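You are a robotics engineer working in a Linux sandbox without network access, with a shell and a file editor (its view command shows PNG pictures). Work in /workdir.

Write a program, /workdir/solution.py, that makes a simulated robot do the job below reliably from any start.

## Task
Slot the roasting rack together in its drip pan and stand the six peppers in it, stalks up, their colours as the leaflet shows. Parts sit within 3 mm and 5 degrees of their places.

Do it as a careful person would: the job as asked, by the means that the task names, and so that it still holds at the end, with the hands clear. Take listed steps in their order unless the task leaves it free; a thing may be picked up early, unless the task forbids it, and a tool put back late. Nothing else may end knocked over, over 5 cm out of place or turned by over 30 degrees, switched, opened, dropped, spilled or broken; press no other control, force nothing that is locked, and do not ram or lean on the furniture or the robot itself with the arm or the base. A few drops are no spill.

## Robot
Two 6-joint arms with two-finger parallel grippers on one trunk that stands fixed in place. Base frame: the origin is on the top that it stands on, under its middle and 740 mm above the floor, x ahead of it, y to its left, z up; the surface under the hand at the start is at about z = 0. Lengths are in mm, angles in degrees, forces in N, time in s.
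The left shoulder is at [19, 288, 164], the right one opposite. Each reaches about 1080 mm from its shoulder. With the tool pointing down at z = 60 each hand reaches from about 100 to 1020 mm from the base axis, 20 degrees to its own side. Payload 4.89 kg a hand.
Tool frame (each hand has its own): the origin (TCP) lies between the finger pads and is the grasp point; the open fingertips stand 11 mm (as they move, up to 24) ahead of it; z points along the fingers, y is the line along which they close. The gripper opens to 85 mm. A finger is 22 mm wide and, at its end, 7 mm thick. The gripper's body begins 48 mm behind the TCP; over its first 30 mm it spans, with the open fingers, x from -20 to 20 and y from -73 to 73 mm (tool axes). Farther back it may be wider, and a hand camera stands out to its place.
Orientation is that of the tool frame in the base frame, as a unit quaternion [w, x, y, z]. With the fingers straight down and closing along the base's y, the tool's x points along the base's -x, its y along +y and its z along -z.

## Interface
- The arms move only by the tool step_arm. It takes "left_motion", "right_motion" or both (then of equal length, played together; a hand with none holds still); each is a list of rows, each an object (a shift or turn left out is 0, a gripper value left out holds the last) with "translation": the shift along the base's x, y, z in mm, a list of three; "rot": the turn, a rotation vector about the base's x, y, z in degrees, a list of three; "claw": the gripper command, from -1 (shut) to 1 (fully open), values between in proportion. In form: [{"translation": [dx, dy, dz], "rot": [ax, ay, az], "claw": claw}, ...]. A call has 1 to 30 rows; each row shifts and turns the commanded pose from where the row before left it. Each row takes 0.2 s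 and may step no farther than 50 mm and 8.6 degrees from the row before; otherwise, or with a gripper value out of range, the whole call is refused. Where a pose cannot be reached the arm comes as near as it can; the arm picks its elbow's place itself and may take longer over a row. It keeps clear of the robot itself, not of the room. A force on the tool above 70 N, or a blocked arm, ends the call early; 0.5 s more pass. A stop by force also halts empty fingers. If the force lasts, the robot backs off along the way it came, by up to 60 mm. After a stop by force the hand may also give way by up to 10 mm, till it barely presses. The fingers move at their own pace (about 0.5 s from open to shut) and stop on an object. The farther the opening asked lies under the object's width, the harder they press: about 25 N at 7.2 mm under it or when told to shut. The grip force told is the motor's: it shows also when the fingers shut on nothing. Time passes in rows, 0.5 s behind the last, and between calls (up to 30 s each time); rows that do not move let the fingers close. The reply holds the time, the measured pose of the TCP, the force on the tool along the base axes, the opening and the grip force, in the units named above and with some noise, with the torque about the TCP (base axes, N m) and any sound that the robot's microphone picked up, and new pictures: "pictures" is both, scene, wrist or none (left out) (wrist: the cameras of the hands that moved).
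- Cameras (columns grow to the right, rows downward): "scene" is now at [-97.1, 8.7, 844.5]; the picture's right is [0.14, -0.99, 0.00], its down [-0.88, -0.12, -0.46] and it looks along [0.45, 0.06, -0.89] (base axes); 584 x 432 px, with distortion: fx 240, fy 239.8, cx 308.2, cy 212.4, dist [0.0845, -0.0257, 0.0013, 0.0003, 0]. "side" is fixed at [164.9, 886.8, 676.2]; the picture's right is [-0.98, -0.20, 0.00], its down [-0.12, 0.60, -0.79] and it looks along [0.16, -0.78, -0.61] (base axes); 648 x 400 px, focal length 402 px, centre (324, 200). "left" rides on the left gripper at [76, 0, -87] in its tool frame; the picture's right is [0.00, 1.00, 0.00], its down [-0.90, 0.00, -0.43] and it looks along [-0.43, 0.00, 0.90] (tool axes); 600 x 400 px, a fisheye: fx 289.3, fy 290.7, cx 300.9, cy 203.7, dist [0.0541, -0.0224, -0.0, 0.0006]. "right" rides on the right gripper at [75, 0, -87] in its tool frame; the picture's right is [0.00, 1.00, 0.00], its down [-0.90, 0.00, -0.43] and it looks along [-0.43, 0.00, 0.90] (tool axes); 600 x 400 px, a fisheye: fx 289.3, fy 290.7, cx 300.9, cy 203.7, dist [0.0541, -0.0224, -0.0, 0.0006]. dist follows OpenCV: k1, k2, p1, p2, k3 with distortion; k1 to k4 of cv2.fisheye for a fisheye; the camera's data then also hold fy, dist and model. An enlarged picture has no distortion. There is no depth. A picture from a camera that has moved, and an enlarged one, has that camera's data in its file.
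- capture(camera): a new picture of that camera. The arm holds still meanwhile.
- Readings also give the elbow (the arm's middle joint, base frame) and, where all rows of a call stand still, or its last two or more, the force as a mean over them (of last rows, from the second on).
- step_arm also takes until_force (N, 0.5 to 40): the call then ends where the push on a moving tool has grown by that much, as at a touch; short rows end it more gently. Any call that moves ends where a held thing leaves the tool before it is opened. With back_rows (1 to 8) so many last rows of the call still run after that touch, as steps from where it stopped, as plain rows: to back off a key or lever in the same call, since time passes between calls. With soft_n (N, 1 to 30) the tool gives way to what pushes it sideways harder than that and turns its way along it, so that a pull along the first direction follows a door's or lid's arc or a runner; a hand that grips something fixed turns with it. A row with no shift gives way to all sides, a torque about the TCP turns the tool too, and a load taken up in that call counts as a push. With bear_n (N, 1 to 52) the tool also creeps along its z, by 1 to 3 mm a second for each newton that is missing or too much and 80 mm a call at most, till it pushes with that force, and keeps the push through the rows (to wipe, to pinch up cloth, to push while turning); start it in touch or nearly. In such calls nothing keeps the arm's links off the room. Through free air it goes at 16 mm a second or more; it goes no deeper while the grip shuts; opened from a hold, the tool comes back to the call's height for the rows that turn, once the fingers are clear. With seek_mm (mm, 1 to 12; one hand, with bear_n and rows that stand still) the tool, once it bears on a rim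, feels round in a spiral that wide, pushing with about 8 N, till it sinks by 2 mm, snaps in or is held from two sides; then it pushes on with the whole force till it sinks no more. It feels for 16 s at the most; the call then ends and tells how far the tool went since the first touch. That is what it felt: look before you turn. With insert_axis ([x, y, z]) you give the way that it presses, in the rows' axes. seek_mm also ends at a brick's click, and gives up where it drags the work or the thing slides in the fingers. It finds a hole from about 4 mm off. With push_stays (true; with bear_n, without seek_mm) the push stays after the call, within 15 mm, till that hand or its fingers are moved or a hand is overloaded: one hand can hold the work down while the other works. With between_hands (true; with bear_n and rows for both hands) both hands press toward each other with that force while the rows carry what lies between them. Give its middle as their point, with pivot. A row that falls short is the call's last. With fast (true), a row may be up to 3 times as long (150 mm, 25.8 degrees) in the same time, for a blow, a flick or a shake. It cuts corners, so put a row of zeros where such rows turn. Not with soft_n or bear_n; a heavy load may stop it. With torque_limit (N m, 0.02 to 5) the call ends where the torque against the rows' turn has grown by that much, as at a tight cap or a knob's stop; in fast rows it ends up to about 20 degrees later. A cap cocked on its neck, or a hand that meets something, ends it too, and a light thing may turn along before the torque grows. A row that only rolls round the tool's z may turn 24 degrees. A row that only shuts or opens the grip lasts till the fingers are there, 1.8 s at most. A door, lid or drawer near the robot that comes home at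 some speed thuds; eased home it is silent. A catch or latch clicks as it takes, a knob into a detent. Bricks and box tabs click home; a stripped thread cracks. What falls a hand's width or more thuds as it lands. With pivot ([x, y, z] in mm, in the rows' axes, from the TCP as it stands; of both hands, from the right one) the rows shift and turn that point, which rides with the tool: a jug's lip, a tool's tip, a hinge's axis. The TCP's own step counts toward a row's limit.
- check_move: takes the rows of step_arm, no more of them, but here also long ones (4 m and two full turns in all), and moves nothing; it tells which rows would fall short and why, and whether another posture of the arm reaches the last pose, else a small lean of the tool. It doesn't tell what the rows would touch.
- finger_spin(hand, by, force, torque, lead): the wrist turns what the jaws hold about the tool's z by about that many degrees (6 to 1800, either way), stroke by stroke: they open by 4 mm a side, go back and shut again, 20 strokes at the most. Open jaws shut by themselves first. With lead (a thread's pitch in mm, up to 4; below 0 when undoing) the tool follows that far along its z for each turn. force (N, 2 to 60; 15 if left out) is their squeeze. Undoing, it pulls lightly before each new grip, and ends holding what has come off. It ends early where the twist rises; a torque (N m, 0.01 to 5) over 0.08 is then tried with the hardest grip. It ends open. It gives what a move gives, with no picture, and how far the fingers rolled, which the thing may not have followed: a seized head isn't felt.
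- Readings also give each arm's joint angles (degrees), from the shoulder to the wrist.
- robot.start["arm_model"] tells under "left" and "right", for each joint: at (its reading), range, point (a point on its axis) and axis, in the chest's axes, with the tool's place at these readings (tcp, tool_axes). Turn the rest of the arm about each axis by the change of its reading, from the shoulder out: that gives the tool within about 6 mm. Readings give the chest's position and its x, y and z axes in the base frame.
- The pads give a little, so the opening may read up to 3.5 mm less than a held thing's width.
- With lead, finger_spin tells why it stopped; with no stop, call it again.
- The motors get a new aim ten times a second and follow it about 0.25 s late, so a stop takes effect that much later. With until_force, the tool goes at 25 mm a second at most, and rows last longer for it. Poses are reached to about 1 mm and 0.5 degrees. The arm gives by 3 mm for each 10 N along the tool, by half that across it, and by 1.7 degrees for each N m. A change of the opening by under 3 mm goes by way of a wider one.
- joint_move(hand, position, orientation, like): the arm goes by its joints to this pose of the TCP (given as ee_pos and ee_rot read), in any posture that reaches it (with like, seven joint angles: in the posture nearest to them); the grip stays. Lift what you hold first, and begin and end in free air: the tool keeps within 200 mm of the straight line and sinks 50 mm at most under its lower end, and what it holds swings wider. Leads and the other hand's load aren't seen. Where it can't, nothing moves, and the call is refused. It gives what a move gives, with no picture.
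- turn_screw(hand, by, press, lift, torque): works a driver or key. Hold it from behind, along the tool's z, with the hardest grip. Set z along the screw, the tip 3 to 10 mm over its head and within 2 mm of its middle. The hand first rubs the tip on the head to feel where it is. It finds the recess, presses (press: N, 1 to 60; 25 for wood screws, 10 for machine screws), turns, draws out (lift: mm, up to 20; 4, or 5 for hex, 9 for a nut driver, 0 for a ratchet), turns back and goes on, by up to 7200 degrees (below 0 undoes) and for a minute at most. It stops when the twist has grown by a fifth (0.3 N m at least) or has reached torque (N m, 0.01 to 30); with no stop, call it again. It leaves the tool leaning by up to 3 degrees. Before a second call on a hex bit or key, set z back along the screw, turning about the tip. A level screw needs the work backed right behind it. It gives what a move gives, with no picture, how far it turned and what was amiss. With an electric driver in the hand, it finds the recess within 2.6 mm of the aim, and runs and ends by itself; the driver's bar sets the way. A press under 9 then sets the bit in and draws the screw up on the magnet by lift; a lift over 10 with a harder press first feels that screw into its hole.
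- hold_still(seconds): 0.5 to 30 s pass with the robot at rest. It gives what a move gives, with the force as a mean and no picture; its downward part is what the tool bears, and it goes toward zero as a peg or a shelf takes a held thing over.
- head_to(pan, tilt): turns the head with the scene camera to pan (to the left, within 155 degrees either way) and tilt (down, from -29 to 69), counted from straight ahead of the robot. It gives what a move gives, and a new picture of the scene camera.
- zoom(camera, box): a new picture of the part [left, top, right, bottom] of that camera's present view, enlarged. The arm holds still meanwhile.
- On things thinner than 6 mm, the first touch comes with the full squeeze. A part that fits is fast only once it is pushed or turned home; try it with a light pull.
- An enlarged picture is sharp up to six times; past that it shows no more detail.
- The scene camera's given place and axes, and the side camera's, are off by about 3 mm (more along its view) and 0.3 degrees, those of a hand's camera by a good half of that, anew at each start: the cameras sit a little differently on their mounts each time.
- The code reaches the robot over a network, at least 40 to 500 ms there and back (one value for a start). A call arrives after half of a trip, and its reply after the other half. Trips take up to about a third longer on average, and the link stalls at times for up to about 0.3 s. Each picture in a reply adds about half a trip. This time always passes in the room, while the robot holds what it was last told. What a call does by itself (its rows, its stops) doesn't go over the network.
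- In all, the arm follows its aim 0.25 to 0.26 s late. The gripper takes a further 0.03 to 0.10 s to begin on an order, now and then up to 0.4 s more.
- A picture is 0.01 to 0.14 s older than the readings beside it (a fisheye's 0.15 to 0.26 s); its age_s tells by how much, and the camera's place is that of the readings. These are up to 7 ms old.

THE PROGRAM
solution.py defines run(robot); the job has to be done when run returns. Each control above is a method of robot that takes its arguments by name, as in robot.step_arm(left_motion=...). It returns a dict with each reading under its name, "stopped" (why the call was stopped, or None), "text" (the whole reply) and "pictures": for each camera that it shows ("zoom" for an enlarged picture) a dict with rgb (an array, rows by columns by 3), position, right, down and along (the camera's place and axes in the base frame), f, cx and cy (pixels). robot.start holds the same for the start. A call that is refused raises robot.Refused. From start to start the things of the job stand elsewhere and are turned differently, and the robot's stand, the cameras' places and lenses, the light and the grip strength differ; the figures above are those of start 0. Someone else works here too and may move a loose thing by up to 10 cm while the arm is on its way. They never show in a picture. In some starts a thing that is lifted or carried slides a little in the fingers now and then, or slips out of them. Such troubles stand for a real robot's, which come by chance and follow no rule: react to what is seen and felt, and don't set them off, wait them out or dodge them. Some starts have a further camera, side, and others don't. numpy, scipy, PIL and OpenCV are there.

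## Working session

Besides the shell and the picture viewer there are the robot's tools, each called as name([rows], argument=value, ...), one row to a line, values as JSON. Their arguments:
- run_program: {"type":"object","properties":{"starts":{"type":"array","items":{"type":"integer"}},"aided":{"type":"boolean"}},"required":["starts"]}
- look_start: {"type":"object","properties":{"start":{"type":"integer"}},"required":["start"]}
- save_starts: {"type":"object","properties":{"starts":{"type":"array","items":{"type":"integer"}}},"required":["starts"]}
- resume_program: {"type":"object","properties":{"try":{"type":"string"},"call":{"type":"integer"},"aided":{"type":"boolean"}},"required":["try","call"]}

Start 0 reads:
time_s: 0.0
left_ee_pos: [546.3, 127.5, 330.4]
left_ee_rot: [0.0, -0.001, 1.0, 0.0]
left_wrist_force: [-0.1, 0.0, -0.7]
left_wrist_torque: [0.01, -0.01, -0.02]
left_width: 85.2
left_grasp_force: 0.1
left_joint angles: [17.4, 8.1, 0.0, 83.7, 91.8, 90.0, 17.4]
left_elbow: [115.5, 397.6, 585.7]
right_ee_pos: [542.8, -301.7, 320.0]
right_ee_rot: [0.0, 0.0, 1.0, 0.0]
right_wrist_force: [-0.5, 0.2, -0.9]
right_wrist_torque: [-0.03, -0.01, -0.05]
right_width: 85.1
right_grasp_force: 0.0
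right_joint angles: [-1.9, -1.7, 0.0, 95.6, 93.9, 90.0, -1.9]
right_elbow: [49.6, -411.5, 587.7]
chest position: [-0.1, 0.0, 164.2]
chest axes: [[1.0, 0.0004, 0.0], [-0.0004, 1.0, 0.0], [0.0, 0.0, 1.0]]
head pan, tilt: [7.9, 62.7]
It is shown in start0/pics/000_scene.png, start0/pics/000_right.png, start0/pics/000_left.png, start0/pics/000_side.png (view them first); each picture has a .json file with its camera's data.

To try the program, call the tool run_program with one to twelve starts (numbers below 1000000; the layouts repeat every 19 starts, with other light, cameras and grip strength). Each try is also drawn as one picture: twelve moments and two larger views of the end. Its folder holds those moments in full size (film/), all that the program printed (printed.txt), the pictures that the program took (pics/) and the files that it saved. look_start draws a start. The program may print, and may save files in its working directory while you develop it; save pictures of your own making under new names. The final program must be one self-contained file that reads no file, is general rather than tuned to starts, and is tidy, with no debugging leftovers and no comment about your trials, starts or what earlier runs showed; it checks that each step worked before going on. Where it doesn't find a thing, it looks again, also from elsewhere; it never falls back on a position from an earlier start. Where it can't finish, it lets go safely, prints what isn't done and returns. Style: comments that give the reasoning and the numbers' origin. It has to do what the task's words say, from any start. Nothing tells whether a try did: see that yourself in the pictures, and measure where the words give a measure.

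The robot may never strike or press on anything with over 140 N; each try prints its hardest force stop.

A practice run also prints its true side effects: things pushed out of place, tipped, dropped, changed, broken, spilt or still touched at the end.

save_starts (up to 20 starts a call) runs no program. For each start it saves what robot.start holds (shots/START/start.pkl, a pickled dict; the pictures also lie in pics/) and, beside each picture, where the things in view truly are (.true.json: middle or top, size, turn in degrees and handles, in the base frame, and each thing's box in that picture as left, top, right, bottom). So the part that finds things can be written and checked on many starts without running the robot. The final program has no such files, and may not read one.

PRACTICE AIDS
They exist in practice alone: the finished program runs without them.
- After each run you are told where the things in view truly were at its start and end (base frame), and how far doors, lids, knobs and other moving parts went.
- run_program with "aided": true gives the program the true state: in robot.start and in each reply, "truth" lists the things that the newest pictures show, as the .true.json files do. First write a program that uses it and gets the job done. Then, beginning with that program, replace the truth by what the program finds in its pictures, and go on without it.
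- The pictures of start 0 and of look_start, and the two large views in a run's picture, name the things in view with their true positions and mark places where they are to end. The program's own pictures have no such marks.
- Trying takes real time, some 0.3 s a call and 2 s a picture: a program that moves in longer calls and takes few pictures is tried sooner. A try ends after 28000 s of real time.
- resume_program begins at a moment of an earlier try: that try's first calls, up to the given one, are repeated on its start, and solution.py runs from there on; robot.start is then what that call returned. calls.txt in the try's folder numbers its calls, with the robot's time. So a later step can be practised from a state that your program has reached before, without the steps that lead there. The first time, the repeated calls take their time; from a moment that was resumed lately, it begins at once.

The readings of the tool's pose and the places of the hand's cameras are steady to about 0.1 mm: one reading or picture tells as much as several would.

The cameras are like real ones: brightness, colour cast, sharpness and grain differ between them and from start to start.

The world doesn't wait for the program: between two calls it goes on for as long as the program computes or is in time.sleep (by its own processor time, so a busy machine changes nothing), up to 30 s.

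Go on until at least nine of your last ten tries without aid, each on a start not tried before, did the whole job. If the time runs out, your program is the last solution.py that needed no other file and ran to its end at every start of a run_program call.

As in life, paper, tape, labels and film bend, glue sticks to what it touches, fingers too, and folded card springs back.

```bash
cd /workdir; ls -laR . | head -50; cat start0/pics/*.json; nproc; python3 -c "import cv2,scipy,numpy;print(cv2.__version__,scipy.__version__,numpy.__version__)"
```

```text
.:
total 16
drwxr-xr-x  4 agent agent 4096 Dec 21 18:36 .
drwxr-xr-x 22 root  root  4096 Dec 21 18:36 ..
drwxr-xr-x  2 agent agent 4096 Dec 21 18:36 pics
drwxr-xr-x  3 agent agent 4096 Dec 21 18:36 start0

./pics:
total 8
drwxr-xr-x 2 agent agent 4096 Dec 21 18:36 .
drwxr-xr-x 4 agent agent 4096 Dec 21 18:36 ..

./start0:
total 12
drwxr-xr-x 3 agent agent 4096 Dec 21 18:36 .
drwxr-xr-x 4 agent agent 4096 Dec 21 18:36 ..
drwxr-xr-x 2 agent agent 4096 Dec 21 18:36 pics

./start0/pics:
total 1296
drwxr-xr-x 2 agent agent   4096 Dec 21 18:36 .
drwxr-xr-x 3 agent agent   4096 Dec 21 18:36 ..
-rw-r--r-- 1 agent agent    267 Jan  1  1970 000_left.json
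-rw-r--r-- 1 agent agent 318102 Jan  1  1970 000_left.png
-rw-r--r-- 1 agent agent    268 Jan  1  1970 000_right.json
-rw-r--r-- 1 agent agent 290997 Jan  1  1970 000_right.png
-rw-r--r-- 1 agent agent    271 Jan  1  1970 000_scene.json
-rw-r--r-- 1 agent agent 331766 Jan  1  1970 000_scene.png
-rw-r--r-- 1 agent agent    196 Jan  1  1970 000_side.json
-rw-r--r-- 1 agent agent 354974 Jan  1  1970 000_side.png
{"position": [470.2, 127.4, 417.0], "right": [0.0009, 1.0, -0.0017], "down": [0.9027, -0.0001, 0.4304], "along": [0.4304, -0.002, -0.9027], "f": 289.3, "cx": 300.9, "cy": 203.7, "fy": 290.7, "dist": [0.0541, -0.0224, -0.0, 0.0006], "model": "fisheye", "age_s": 0.211}{"position": [467.5, -302.6, 407.7], "right": [0.0008, 1.0, -0.001], "down": [0.9027, -0.0003, 0.4302], "along": [0.4302, -0.0013, -0.9027], "f": 289.3, "cx": 300.9, "cy": 203.7, "fy": 290.7, "dist": [0.0541, -0.0224, -0.0, 0.0006], "model": "fisheye", "age_s": 0.238}{"position": [-97.1, 8.7, 844.5], "right": [0.1382, -0.9904, 0.0], "down": [-0.8798, -0.1228, -0.4592], "along": [0.4548, 0.0635, -0.8883], "f": 240.0, "cx": 308.2, "cy": 212.4, "fy": 239.8, "dist": [0.0845, -0.0257, 0.0013, 0.0003, 0], "model": "radial", "age_s": 0.017}{"position": [164.9, 886.8, 676.2], "right": [-0.9801, -0.1983, 0.0], "down": [-0.1214, 0.5998, -0.7909], "along": [0.1569, -0.7752, -0.6119], "f": 402.0, "cx": 324.0, "cy": 200.0, "age_s": 0.022}2
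4.12.0 1.16.1 2.3.5
```

View /workdir/start0/pics/000_scene.png

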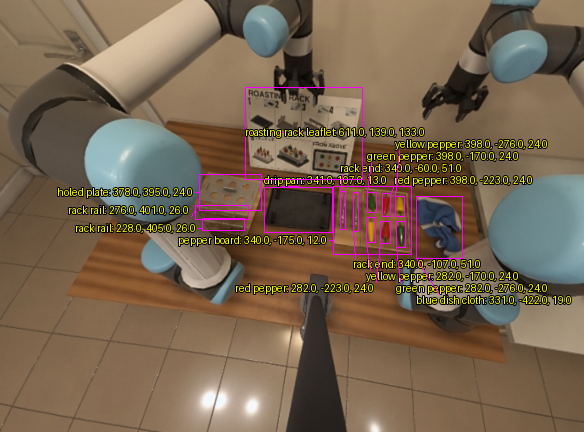

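View /workdir/start0/pics/000_right.png

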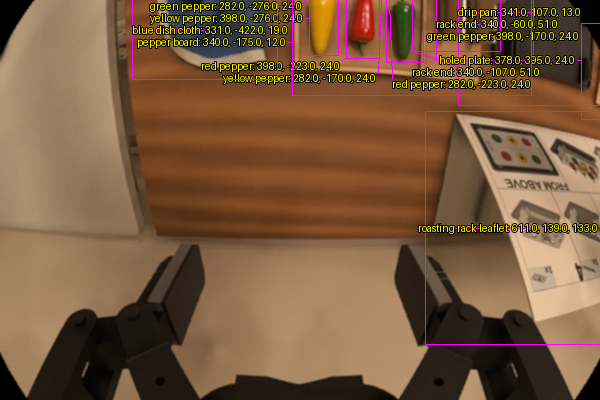

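View /workdir/start0/pics/000_left.png

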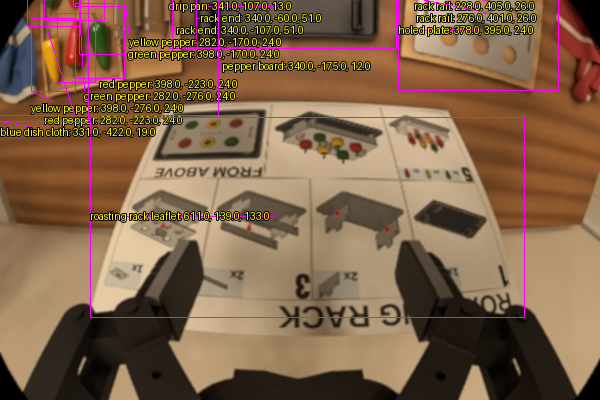

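View /workdir/start0/pics/000_side.png

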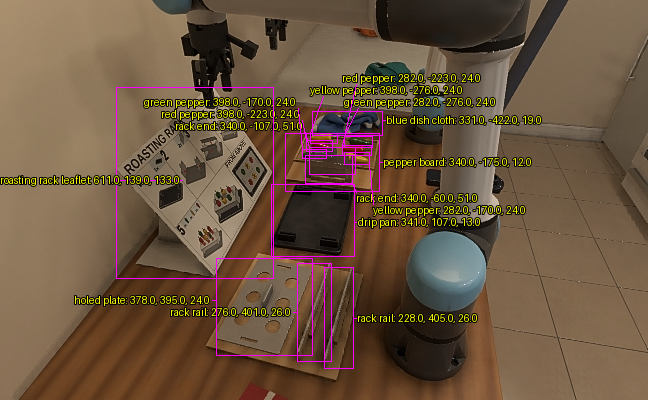

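save_starts(starts=[0,1,2,3,4,5,6,7,8,9,10,11,12,13,14,15,16,17,18])

```text
shots/0: start.pkl, pics/000_scene.true.json, pics/000_right.true.json, pics/000_left.true.json, pics/000_side.true.json
shots/1: start.pkl, pics/000_scene.true.json, pics/000_right.true.json, pics/000_left.true.json, pics/000_side.true.json
shots/2: start.pkl, pics/000_scene.true.json, pics/000_right.true.json, pics/000_left.true.json, pics/000_side.true.json
shots/3: start.pkl, pics/000_scene.true.json, pics/000_right.true.json, pics/000_left.true.json, pics/000_side.true.json
shots/4: start.pkl, pics/000_scene.true.json, pics/000_right.true.json, pics/000_left.true.json, pics/000_side.true.json
shots/5: start.pkl, pics/000_scene.true.json, pics/000_right.true.json, pics/000_left.true.json, pics/000_side.true.json
shots/6: start.pkl, pics/000_scene.true.json, pics/000_right.true.json, pics/000_left.true.json, pics/000_side.true.json
shots/7: start.pkl, pics/000_scene.true.json, pics/000_right.true.json, pics/000_left.true.json, pics/000_side.true.json
shots/8: start.pkl, pics/000_scene.true.json, pics/000_right.true.json, pics/000_left.true.json, pics/000_side.true.json
shots/9: start.pkl, pics/000_scene.true.json, pics/000_right.true.json, pics/000_left.true.json, pics/000_side.true.json
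shots/10: start.pkl, pics/000_scene.true.json, pics/000_right.true.json, pics/000_left.true.json, pics/000_side.true.json
shots/11: start.pkl, pics/000_scene.true.json, pics/000_right.true.json, pics/000_left.true.json, pics/000_side.true.json
shots/12: start.pkl, pics/000_scene.true.json, pics/000_right.true.json, pics/000_left.true.json, pics/000_side.true.json
shots/13: start.pkl, pics/000_scene.true.json, pics/000_right.true.json, pics/000_left.true.json, pics/000_side.true.json
shots/14: start.pkl, pics/000_scene.true.json, pics/000_right.true.json, pics/000_left.true.json, pics/000_side.true.json
shots/15: start.pkl, pics/000_scene.true.json, pics/000_right.true.json, pics/000_left.true.json, pics/000_side.true.json
shots/16: start.pkl, pics/000_scene.true.json, pics/000_right.true.json, pics/000_left.true.json, pics/000_side.true.json
shots/17: start.pkl, pics/000_scene.true.json, pics/000_right.true.json, pics/000_left.true.json, pics/000_side.true.json
shots/18: start.pkl, pics/000_scene.true.json, pics/000_right.true.json, pics/000_left.true.json, pics/000_side.true.json
```

```bash
cd /workdir; ls shots shots/0 shots/0/pics; cat shots/0/pics/*scene.true.json
```

```text
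shots:
0
1
10
11
12
13
14
15
16
17
18
2
3
4
5
6
7
8
9

shots/0:
pics
start.pkl

shots/0/pics:
000_left.json
000_left.png
000_left.true.json
000_right.json
000_right.png
000_right.true.json
000_scene.json
000_scene.png
000_scene.true.json
000_side.json
000_side.png
000_side.true.json
{"time_s": 0.0, "things": [{"name": "drip pan", "centre": [341.0, 107.0, 13.0], "size": [250.0, 170.0, 25.0], "yaw": -89.0, "tilt": 0, "foot_top_z": [0.0, 25.0], "box": [264, 187, 332, 232]}, {"name": "rack end", "centre": [340.0, -60.0, 51.0], "size": [136.0, 4.0, 82.0], "yaw": 0.0, "tilt": 0, "foot_top_z": [10.0, 92.0], "box": [340, 191, 345, 229]}, {"name": "rack rail", "centre": [228.0, 405.0, 26.0], "size": [220.0, 4.0, 32.0], "yaw": -94.0, "tilt": 0, "foot_top_z": [10.0, 42.0], "box": [202, 218, 244, 230]}, {"name": "rack end", "centre": [340.0, -107.0, 51.0], "size": [136.0, 4.0, 82.0], "yaw": 0.0, "tilt": 0, "foot_top_z": [10.0, 92.0], "box": [353, 192, 358, 231]}, {"name": "rack rail", "centre": [276.0, 401.0, 26.0], "size": [220.0, 4.0, 32.0], "yaw": -94.0, "tilt": 0, "foot_top_z": [10.0, 42.0], "box": [195, 205, 248, 219]}, {"name": "holed plate", "centre": [378.0, 395.0, 24.0], "size": [216.0, 128.0, 28.0], "yaw": -94.0, "tilt": 0, "foot_top_z": [10.0, 38.0], "box": [199, 174, 261, 210]}, {"name": "red pepper", "centre": [398.0, -223.0, 24.0], "size": [31.0, 32.0, 94.0], "yaw": -4.0, "tilt": 83, "foot_top_z": [3.0, 44.0], "box": [382, 193, 390, 216]}, {"name": "yellow pepper", "centre": [282.0, -170.0, 24.0], "size": [31.0, 32.0, 94.0], "yaw": 4.0, "tilt": 83, "foot_top_z": [3.0, 44.0], "box": [366, 217, 375, 242]}, {"name": "green pepper", "centre": [282.0, -276.0, 24.0], "size": [31.0, 32.0, 94.0], "yaw": 3.0, "tilt": 83, "foot_top_z": [3.0, 44.0], "box": [396, 221, 405, 247]},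 {"name": "green pepper", "centre": [398.0, -170.0, 24.0], "size": [31.0, 32.0, 94.0], "yaw": -175.0, "tilt": 83, "foot_top_z": [3.0, 44.0], "box": [367, 192, 376, 212]}, {"name": "yellow pepper", "centre": [398.0, -276.0, 24.0], "size": [31.0, 32.0, 94.0], "yaw": 178.0, "tilt": 83, "foot_top_z": [3.0, 44.0], "box": [395, 196, 404, 216]}, {"name": "red pepper", "centre": [282.0, -223.0, 24.0], "size": [31.0, 32.0, 94.0], "yaw": 174.0, "tilt": 83, "foot_top_z": [3.0, 44.0], "box": [380, 221, 390, 243]}, {"name": "roasting rack leaflet", "centre": [611.0, 139.0, 133.0], "size": [420.0, 193.0, 265.0], "yaw": -90.0, "tilt": 0, "foot_top_z": [0.0, 265.0], "box": [245, 87, 362, 179]}, {"name": "blue dish cloth", "centre": [331.0, -422.0, 19.0], "corners": [[226.0, -422.0, 1.0], [221.0, -468.0, 6.0], [440.0, -460.0, 13.0], [451.0, -348.0, 16.0]], "top_z": 60.0, "box": [416, 196, 462, 258]}, {"name": "pepper board", "centre": [340.0, -175.0, 12.0], "size": [270.0, 250.0, 24.0], "yaw": -90.0, "tilt": 0, "foot_top_z": [0.0, 24.0], "box": [333, 186, 411, 254]}]}
```

```bash
cd /workdir; python3 -c "
import json,pickle
for s in range(19):
    d=pickle.load(open(f'shots/{s}/start.pkl','rb'))
    print('--',s,d['left_ee_pos'],d['right_ee_pos'],d.get('head pan, tilt'), list(d['pictures']), d['chest position'] if 'chest position' in d else None)
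    seen={}
    for c in ['scene']:
        for t in json.load(open(f'shots/{s}/pics/000_{c}.true.json'))['things']:
            print('   ',t['name'],t.get('centre'),t.get('size'),t.get('yaw'),t.get('tilt'),t.get('foot_top_z'))
" > all.txt; head -110 all.txt; python3 -c "
import pickle
d=pickle.load(open('shots/0/start.pkl','rb'))
for k,v in d.items():
    if k!='pictures': print(k,repr(v))
print({k:(v if k!='rgb' else v.shape) for k,v in d['pictures']['left'].items()})
"
```

```text
-- 0 [546.3, 127.5, 330.4] [542.8, -301.7, 320.0] [7.9, 62.7] ['scene', 'right', 'left', 'side'] [-0.1, 0.0, 164.2]
    drip pan [341.0, 107.0, 13.0] [250.0, 170.0, 25.0] -89.0 0 [0.0, 25.0]
    rack end [340.0, -60.0, 51.0] [136.0, 4.0, 82.0] 0.0 0 [10.0, 92.0]
    rack rail [228.0, 405.0, 26.0] [220.0, 4.0, 32.0] -94.0 0 [10.0, 42.0]
    rack end [340.0, -107.0, 51.0] [136.0, 4.0, 82.0] 0.0 0 [10.0, 92.0]
    rack rail [276.0, 401.0, 26.0] [220.0, 4.0, 32.0] -94.0 0 [10.0, 42.0]
    holed plate [378.0, 395.0, 24.0] [216.0, 128.0, 28.0] -94.0 0 [10.0, 38.0]
    red pepper [398.0, -223.0, 24.0] [31.0, 32.0, 94.0] -4.0 83 [3.0, 44.0]
    yellow pepper [282.0, -170.0, 24.0] [31.0, 32.0, 94.0] 4.0 83 [3.0, 44.0]
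    green pepper [282.0, -276.0, 24.0] [31.0, 32.0, 94.0] 3.0 83 [3.0, 44.0]
    green pepper [398.0, -170.0, 24.0] [31.0, 32.0, 94.0] -175.0 83 [3.0, 44.0]
    yellow pepper [398.0, -276.0, 24.0] [31.0, 32.0, 94.0] 178.0 83 [3.0, 44.0]
    red pepper [282.0, -223.0, 24.0] [31.0, 32.0, 94.0] 174.0 83 [3.0, 44.0]
    roasting rack leaflet [611.0, 139.0, 133.0] [420.0, 193.0, 265.0] -90.0 0 [0.0, 265.0]
    blue dish cloth [331.0, -422.0, 19.0] None None None None
    pepper board [340.0, -175.0, 12.0] [270.0, 250.0, 24.0] -90.0 0 [0.0, 24.0]
-- 1 [598.3, 209.9, 300.7] [499.6, -354.7, 294.7] [20.0, 63.3] ['scene', 'right', 'left', 'side'] [0.0, -0.0, 163.9]
    drip pan [339.0, 125.0, 13.0] [250.0, 170.0, 25.0] -1.0 0 [0.0, 25.0]
    rack end [340.0, -60.0, 51.0] [136.0, 4.0, 82.0] 0.0 0 [10.0, 92.0]
    rack rail [240.0, 405.0, 26.0] [220.0, 4.0, 32.0] -90.0 0 [10.0, 42.0]
    rack end [340.0, -107.0, 51.0] [136.0, 4.0, 82.0] 0.0 0 [10.0, 92.0]
    rack rail [288.0, 405.0, 26.0] [220.0, 4.0, 32.0] -90.0 0 [10.0, 42.0]
    holed plate [415.0, 406.0, 24.0] [216.0, 128.0, 28.0] 92.0 0 [10.0, 38.0]
    red pepper [398.0, -223.0, 24.0] [31.0, 32.0, 94.0] -4.0 83 [3.0, 44.0]
    yellow pepper [282.0, -170.0, 24.0] [31.0, 32.0, 94.0] 4.0 83 [3.0, 44.0]
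    green pepper [282.0, -276.0, 24.0] [31.0, 32.0, 94.0] 3.0 83 [3.0, 44.0]
    green pepper [398.0, -170.0, 24.0] [31.0, 32.0, 94.0] -175.0 83 [3.0, 44.0]
    yellow pepper [398.0, -276.0, 24.0] [31.0, 32.0, 94.0] 178.0 83 [3.0, 44.0]
    red pepper [282.0, -223.0, 24.0] [31.0, 32.0, 94.0] 174.0 83 [3.0, 44.0]
    roasting rack leaflet [605.0, 155.0, 133.0] [420.0, 193.0, 265.0] -91.0 0 [0.0, 265.0]
    blue dish cloth [331.0, -422.0, 19.0] None None None None
    pepper board [340.0, -175.0, 12.0] [270.0, 250.0, 24.0] -90.0 0 [0.0, 24.0]
    rack board [340.0, 405.0, 11.0] [250.0, 250.0, 22.0] -90.0 0 [0.0, 22.0]
-- 2 [497.5, 259.3, 266.3] [577.6, -324.4, 309.8] [15.5, 60.6] ['scene', 'right', 'left', 'side'] [-0.1, -0.1, 164.1]
    drip pan [295.0, 162.0, 13.0] [250.0, 170.0, 25.0] -96.0 0 [0.0, 25.0]
    rack end [290.0, -10.0, 51.0] [136.0, 4.0, 82.0] 0.0 0 [10.0, 92.0]
    rack rail [188.0, 464.0, 26.0] [220.0, 4.0, 32.0] -94.0 0 [10.0, 42.0]
    rack end [290.0, -57.0, 51.0] [136.0, 4.0, 82.0] 0.0 0 [10.0, 92.0]
    rack rail [235.0, 461.0, 26.0] [220.0, 4.0, 32.0] -94.0 0 [10.0, 42.0]
    holed plate [337.0, 455.0, 24.0] [216.0, 128.0, 28.0] -94.0 0 [10.0, 38.0]
    red pepper [348.0, -173.0, 24.0] [31.0, 32.0, 94.0] -4.0 83 [3.0, 44.0]
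    yellow pepper [232.0, -120.0, 24.0] [31.0, 32.0, 94.0] 4.0 83 [3.0, 44.0]
    green pepper [232.0, -226.0, 24.0] [31.0, 32.0, 94.0] 3.0 83 [3.0, 44.0]
    green pepper [348.0, -120.0, 24.0] [31.0, 32.0, 94.0] -175.0 83 [3.0, 44.0]
    yellow pepper [348.0, -226.0, 24.0] [31.0, 32.0, 94.0] 178.0 83 [3.0, 44.0]
    red pepper [232.0, -173.0, 24.0] [31.0, 32.0, 94.0] 174.0 83 [3.0, 44.0]
    roasting rack leaflet [548.0, 223.0, 133.0] [420.0, 193.0, 265.0] -90.0 0 [0.0, 265.0]
    rack board [287.0, 458.0, 11.0] [250.0, 250.0, 22.0] -94.0 0 [0.0, 22.0]
    blue dish cloth [281.0, -372.0, 19.0] None None None None
-- 3 [536.3, 164.6, 339.8] [629.2, -298.8, 323.4] [17.5, 58.7] ['scene', 'right', 'left', 'side'] [-0.0, 0.1, 164.0]
    drip pan [321.0, 166.0, 13.0] [250.0, 170.0, 25.0] -83.0 0 [0.0, 25.0]
    rack end [340.0, -10.0, 51.0] [136.0, 4.0, 82.0] 0.0 0 [10.0, 92.0]
    rack rail [243.0, 468.0, 26.0] [220.0, 4.0, 32.0] -92.0 0 [10.0, 42.0]
    rack end [340.0, -57.0, 51.0] [136.0, 4.0, 82.0] 0.0 0 [10.0, 92.0]
    rack rail [291.0, 466.0, 26.0] [220.0, 4.0, 32.0] -92.0 0 [10.0, 42.0]
    holed plate [484.0, 477.0, 23.0] [216.0, 128.0, 28.0] 0.0 5 [0.0, 46.0]
    red pepper [398.0, -173.0, 24.0] [31.0, 32.0, 94.0] -4.0 83 [3.0, 44.0]
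    yellow pepper [282.0, -120.0, 24.0] [31.0, 32.0, 94.0] 4.0 83 [3.0, 44.0]
    green pepper [282.0, -226.0, 24.0] [31.0, 32.0, 94.0] 3.0 83 [3.0, 44.0]
    green pepper [398.0, -120.0, 24.0] [31.0, 32.0, 94.0] -175.0 83 [3.0, 44.0]
    yellow pepper [398.0, -226.0, 24.0] [31.0, 32.0, 94.0] 178.0 83 [3.0, 44.0]
    red pepper [282.0, -173.0, 24.0] [31.0, 32.0, 94.0] 174.0 83 [3.0, 44.0]
    roasting rack leaflet [594.0, 173.0, 133.0] [420.0, 193.0, 265.0] -90.0 0 [0.0, 265.0]
    blue dish cloth [331.0, -372.0, 19.0] None None None None
-- 4 [502.0, 250.7, 290.1] [533.0, -275.1, 249.3] [21.5, 57.6] ['scene', 'right', 'left', 'side'] [0.0, -0.1, 164.0]
    drip pan [313.0, 168.0, 13.0] [250.0, 170.0, 25.0] 99.0 0 [0.0, 25.0]
    rack end [288.0, -13.0, 51.0] [136.0, 4.0, 82.0] 1.0 0 [10.0, 92.0]
    rack rail [190.0, 455.0, 26.0] [220.0, 4.0, 32.0] -90.0 0 [10.0, 42.0]
    rack end [289.0, -60.0, 51.0] [136.0, 4.0, 82.0] 1.0 0 [10.0, 92.0]
    rack rail [238.0, 455.0, 26.0] [220.0, 4.0, 32.0] -90.0 0 [10.0, 42.0]
    holed plate [340.0, 455.0, 24.0] [216.0, 128.0, 28.0] -90.0 0 [10.0, 38.0]
    red pepper [349.0, -175.0, 24.0] [31.0, 32.0, 94.0] -3.0 83 [3.0, 44.0]
    yellow pepper [232.0, -124.0, 24.0] [31.0, 32.0, 94.0] 5.0 83 [3.0, 44.0]
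    green pepper [234.0, -230.0, 24.0] [31.0, 32.0, 94.0] 4.0 83 [3.0, 44.0]
    green pepper [348.0, -122.0, 24.0] [31.0, 32.0, 94.0] -174.0 83 [3.0, 44.0]
    yellow pepper [350.0, -228.0, 24.0] [31.0, 32.0, 94.0] 179.0 83 [3.0, 44.0]
    red pepper [233.0, -177.0, 24.0] [31.0, 32.0, 94.0] 175.0 83 [3.0, 44.0]
    roasting rack leaflet [560.0, 152.0, 133.0] [420.0, 193.0, 265.0] -90.0 0 [0.0, 265.0]
    blue dish cloth [281.0, -372.0, 19.0] None None None None
    pepper board [290.0, -128.0, 12.0] [270.0, 250.0, 24.0] -89.0 0 [0.0, 24.0]
    rack board [290.0, 455.0, 11.0] [250.0, 250.0, 22.0] -90.0 0 [0.0, 22.0]
-- 5 [556.2, 228.0, 240.0] [619.4, -315.0, 334.2] [23.6, 68.8] ['scene', 'right', 'left', 'side'] [-0.1, -0.1, 164.0]
    drip pan [248.0, 156.0, 13.0] [250.0, 170.0, 25.0] 93.0 0 [0.0, 25.0]
    rack end [290.0, -10.0, 51.0] [136.0, 4.0, 82.0] 0.0 0 [10.0, 92.0]
    rack rail [196.0, 459.0, 26.0] [220.0, 4.0, 32.0] -88.0 0 [10.0, 42.0]
    rack end [290.0, -57.0, 51.0] [136.0, 4.0, 82.0] 0.0 0 [10.0, 92.0]
    rack rail [244.0, 461.0, 26.0] [220.0, 4.0, 32.0] -88.0 0 [10.0, 42.0]
    holed plate [346.0, 464.0, 24.0] [216.0, 128.0, 28.0] -88.0 0 [10.0, 38.0]
    red pepper [348.0, -173.0, 24.0] [31.0, 32.0, 94.0] -4.0 83 [3.0, 44.0]
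    yellow pepper [232.0, -120.0, 24.0] [31.0, 32.0, 94.0] 4.0 83 [3.0, 44.0]
    green pepper [232.0, -226.0, 24.0] [31.0, 32.0, 94.0] 3.0 83 [3.0, 44.0]
    green pepper [348.0, -120.0, 24.0] [31.0, 32.0, 94.0] -175.0 83 [3.0, 44.0]
    yellow pepper [348.0, -226.0, 24.0] [31.0, 32.0, 94.0] 178.0 83 [3.0, 44.0]
    red pepper [232.0, -173.0, 24.0] [31.0, 32.0, 94.0] 174.0 83 [3.0, 44.0]
    roasting rack leaflet [542.0, 183.0, 133.0] [420.0, 193.0, 265.0] -90.0 0 [0.0, 265.0]
    rack board [296.0, 463.0, 11.0] [250.0, 250.0, 22.0] -88.0 0 [0.0, 22.0]
-- 6 [547.3, 123.8, 265.6] [595.4, -406.6, 244.2] [7.0, 67.2] ['scene', 'right', 'left', 'side'] [-0.1, -0.0, 163.9]
    drip pan [208.0, 109.0, 13.0] [250.0, 170.0, 25.0] -5.0 0 [0.0, 25.0]
    rack end [290.0, -60.0, 51.0] [136.0, 4.0, 82.0] 0.0 0 [10.0, 92.0]
    rack rail [198.0, 409.0, 26.0] [220.0, 4.0, 32.0] -86.0 0 [10.0, 42.0]
    rack end [290.0, -107.0, 51.0] [136.0, 4.0, 82.0] 0.0 0 [10.0, 92.0]
    rack rail [245.0, 412.0, 26.0] [220.0, 4.0, 32.0] -86.0 0 [10.0, 42.0]
    holed plate [347.0, 419.0, 24.0] [216.0, 128.0, 28.0] -86.0 0 [10.0, 38.0]
    red pepper [348.0, -223.0, 24.0] [31.0, 32.0, 94.0] -4.0 83 [3.0, 44.0]
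    yellow pepper [232.0, -170.0, 24.0] [31.0, 32.0, 94.0] 4.0 83 [3.0, 44.0]
    green pepper [232.0, -276.0, 24.0] [31.0, 32.0, 94.0] 3.0 83 [3.0, 44.0]
    green pepper [348.0, -170.0, 24.0] [31.0, 32.0, 94.0] -175.0 83 [3.0, 44.0]
    yellow pepper [348.0, -276.0, 24.0] [31.0, 32.0, 94.0] 178.0 83 [3.0, 44.0]
    red pepper [232.0, -223.0, 24.0] [31.0, 32.0, 94.0] 174.0 83 [3.0, 44.0]
    roasting rack leaflet [547.0, 135.0, 133.0] [420.0, 193.0, 265.0] -91.0 0 [0.0, 265.0]
stopped None
text 'time_s: 0.0\nleft_ee_pos: [546.3, 127.5, 330.4]\nleft_ee_rot: [0.0, -0.001, 1.0, 0.0]\nleft_wrist_force: [-0.1, 0.0, -0.7]\nleft_wrist_torque: [0.01, -0.01, -0.02]\nleft_width: 85.2\nleft_grasp_force: 0.1\nleft_joint angles: [17.4, 8.1, 0.0, 83.7, 91.8, 90.0, 17.4]\nleft_elbow: [115.5, 397.6, 585.7]\nright_ee_pos: [542.8, -301.7, 320.0]\nright_ee_rot: [0.0, 0.0, 1.0, 0.0]\nright_wrist_force: [-0.5, 0.2, -0.9]\nright_wrist_torque: [-0.03, -0.01, -0.05]\nright_width: 85.1\nright_grasp_force: 0.0\nright_joint angles: [-1.9, -1.7, 0.0, 95.6, 93.9, 90.0, -1.9]\nright_elbow: [49.6, -411.5, 587.7]\nchest position: [-0.1, 0.0, 164.2]\nchest axes: [[1.0, 0.0004, 0.0], [-0.0004, 1.0, 0.0], [0.0, 0.0, 1.0]]\nhead pan, tilt: [7.9, 62.7]'
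time_s 0.0
left_ee_pos [546.3, 127.5, 330.4]
left_ee_rot [0.0, -0.001, 1.0, 0.0]
left_wrist_force [-0.1, 0.0, -0.7]
left_wrist_torque [0.01, -0.01, -0.02]
left_width 85.2
left_grasp_force 0.1
left_joint angles [17.4, 8.1, 0.0, 83.7, 91.8, 90.0, 17.4]
left_elbow [115.5, 397.6, 585.7]
right_ee_pos [542.8, -301.7, 320.0]
right_ee_rot [0.0, 0.0, 1.0, 0.0]
right_wrist_force [-0.5, 0.2, -0.9]
right_wrist_torque [-0.03, -0.01, -0.05]
right_width 85.1
right_grasp_force 0.0
right_joint angles [-1.9, -1.7, 0.0, 95.6, 93.9, 90.0, -1.9]
right_elbow [49.6, -411.5, 587.7]
chest position [-0.1, 0.0, 164.2]
chest axes [[1.0, 0.0004, 0.0], [-0.0004, 1.0, 0.0], [0.0, 0.0, 1.0]]
head pan, tilt [7.9, 62.7]
arm_model {'left': {'at': [17.37, 8.08, 0.0, 83.74, 91.84, 89.99, 17.41], 'range': [[-170.0, 170.0], [-95.0, 112.0], [0.0, 0.0], [2.0, 164.0], [-66.0, 273.0], [-170.0, 170.0], [-175.0, 175.0]], 'point': [[60.0, 420.0, 0.0], [18.8, 288.3, 0.0], [18.8, 288.3, 0.0], [114.9, 395.5, 420.8], [488.9, 278.5, 408.3], [450.9, 157.3, 408.3], [546.4, 127.4, 308.4]], 'axis': [[0.0, 0.0, -1.0], [0.2986, 0.9544, 0.0], [0.0, 0.0, 0.0], [0.2986, 0.9544, 0.0], [-0.2986, -0.9544, 0.0], [0.9544, -0.2986, 0.0004], [-0.0003, 0.0003, 1.0]], 'slides': [False, False, False, False, False, False, False], 'tcp': [546.4, 127.3, 166.3], 'tool_axes': [[-1.0, -0.0006, -0.0003], [-0.0006, 1.0, -0.0003], [0.0003, -0.0003, -1.0]]}, 'right': {'at': [-1.9, -1.69, 0.0, 95.59, 93.89, 90.0, -1.92], 'range': [[-170.0, 170.0], [-95.0, 112.0], [0.0, 0.0], [2.0, 164.0], [-66.0, 273.0], [-170.0, 170.0], [-175.0, 175.0]], 'point': [[60.0, -420.0, 0.0], [64.6, -282.1, 0.0], [64.6, -282.1, 0.0], [47.7, -412.6, 424.9], [438.6, -425.6, 398.2], [442.8, -298.6, 398.2], [542.7, -301.9, 298.2]], 'axis': [[0.0, 0.0, 1.0], [0.0332, 0.9994, 0.0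], [0.0, 0.0, 0.0], [0.0332, 0.9994, 0.0], [-0.0332, -0.9994, 0.0], [-0.9995, 0.0332, 0.0001], [-0.0001, 0.0, -1.0]], 'slides': [False, False, False, False, False, False, False], 'tcp': [542.7, -301.9, 156.1], 'tool_axes': [[-1.0, -0.0004, 0.0001], [-0.0004, 1.0, 0.0], [-0.0001, 0.0, -1.0]]}}
{'position': array([470.2, 127.4, 417. ]), 'right': array([ 9.0e-04,  1.0e+00, -1.7e-03]), 'down': array([ 9.027e-01, -1.000e-04,  4.304e-01]), 'along': array([ 0.4304, -0.002 , -0.9027]), 'f': 289.3, 'cx': 300.9, 'cy': 203.7, 'fy': 290.7, 'dist': array([ 0.0541, -0.0224, -0.    ,  0.0006]), 'model': 'fisheye', 'age_s': 0.211, 'rgb': (400, 600, 3)}
```

```bash
cd /workdir; python3 -c "
import cv2,numpy as np
ims=[cv2.imread(f'shots/{s}/pics/000_scene.png') for s in range(19)]
print([i.shape for i in ims])
ims=[cv2.resize(i,(584,432)) for i in ims]+[np.zeros((432,584,3),np.uint8)]
cv2.imwrite('pics/m1.png',np.vstack([np.hstack(ims[i*3:i*3+3]) for i in range(3)]))
cv2.imwrite('pics/m2.png',np.vstack([np.hstack((ims+ims)[9+i*4:9+i*4+4]) for i in range(3)]))
"
```

```text
[(432, 584, 3), (432, 584, 3), (432, 584, 3), (432, 584, 3), (432, 584, 3), (432, 584, 3), (432, 584, 3), (432, 584, 3), (432, 584, 3), (432, 584, 3), (432, 584, 3), (432, 584, 3), (432, 584, 3), (432, 584, 3), (432, 584, 3), (432, 584, 3), (432, 584, 3), (432, 584, 3), (432, 584, 3)]
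```

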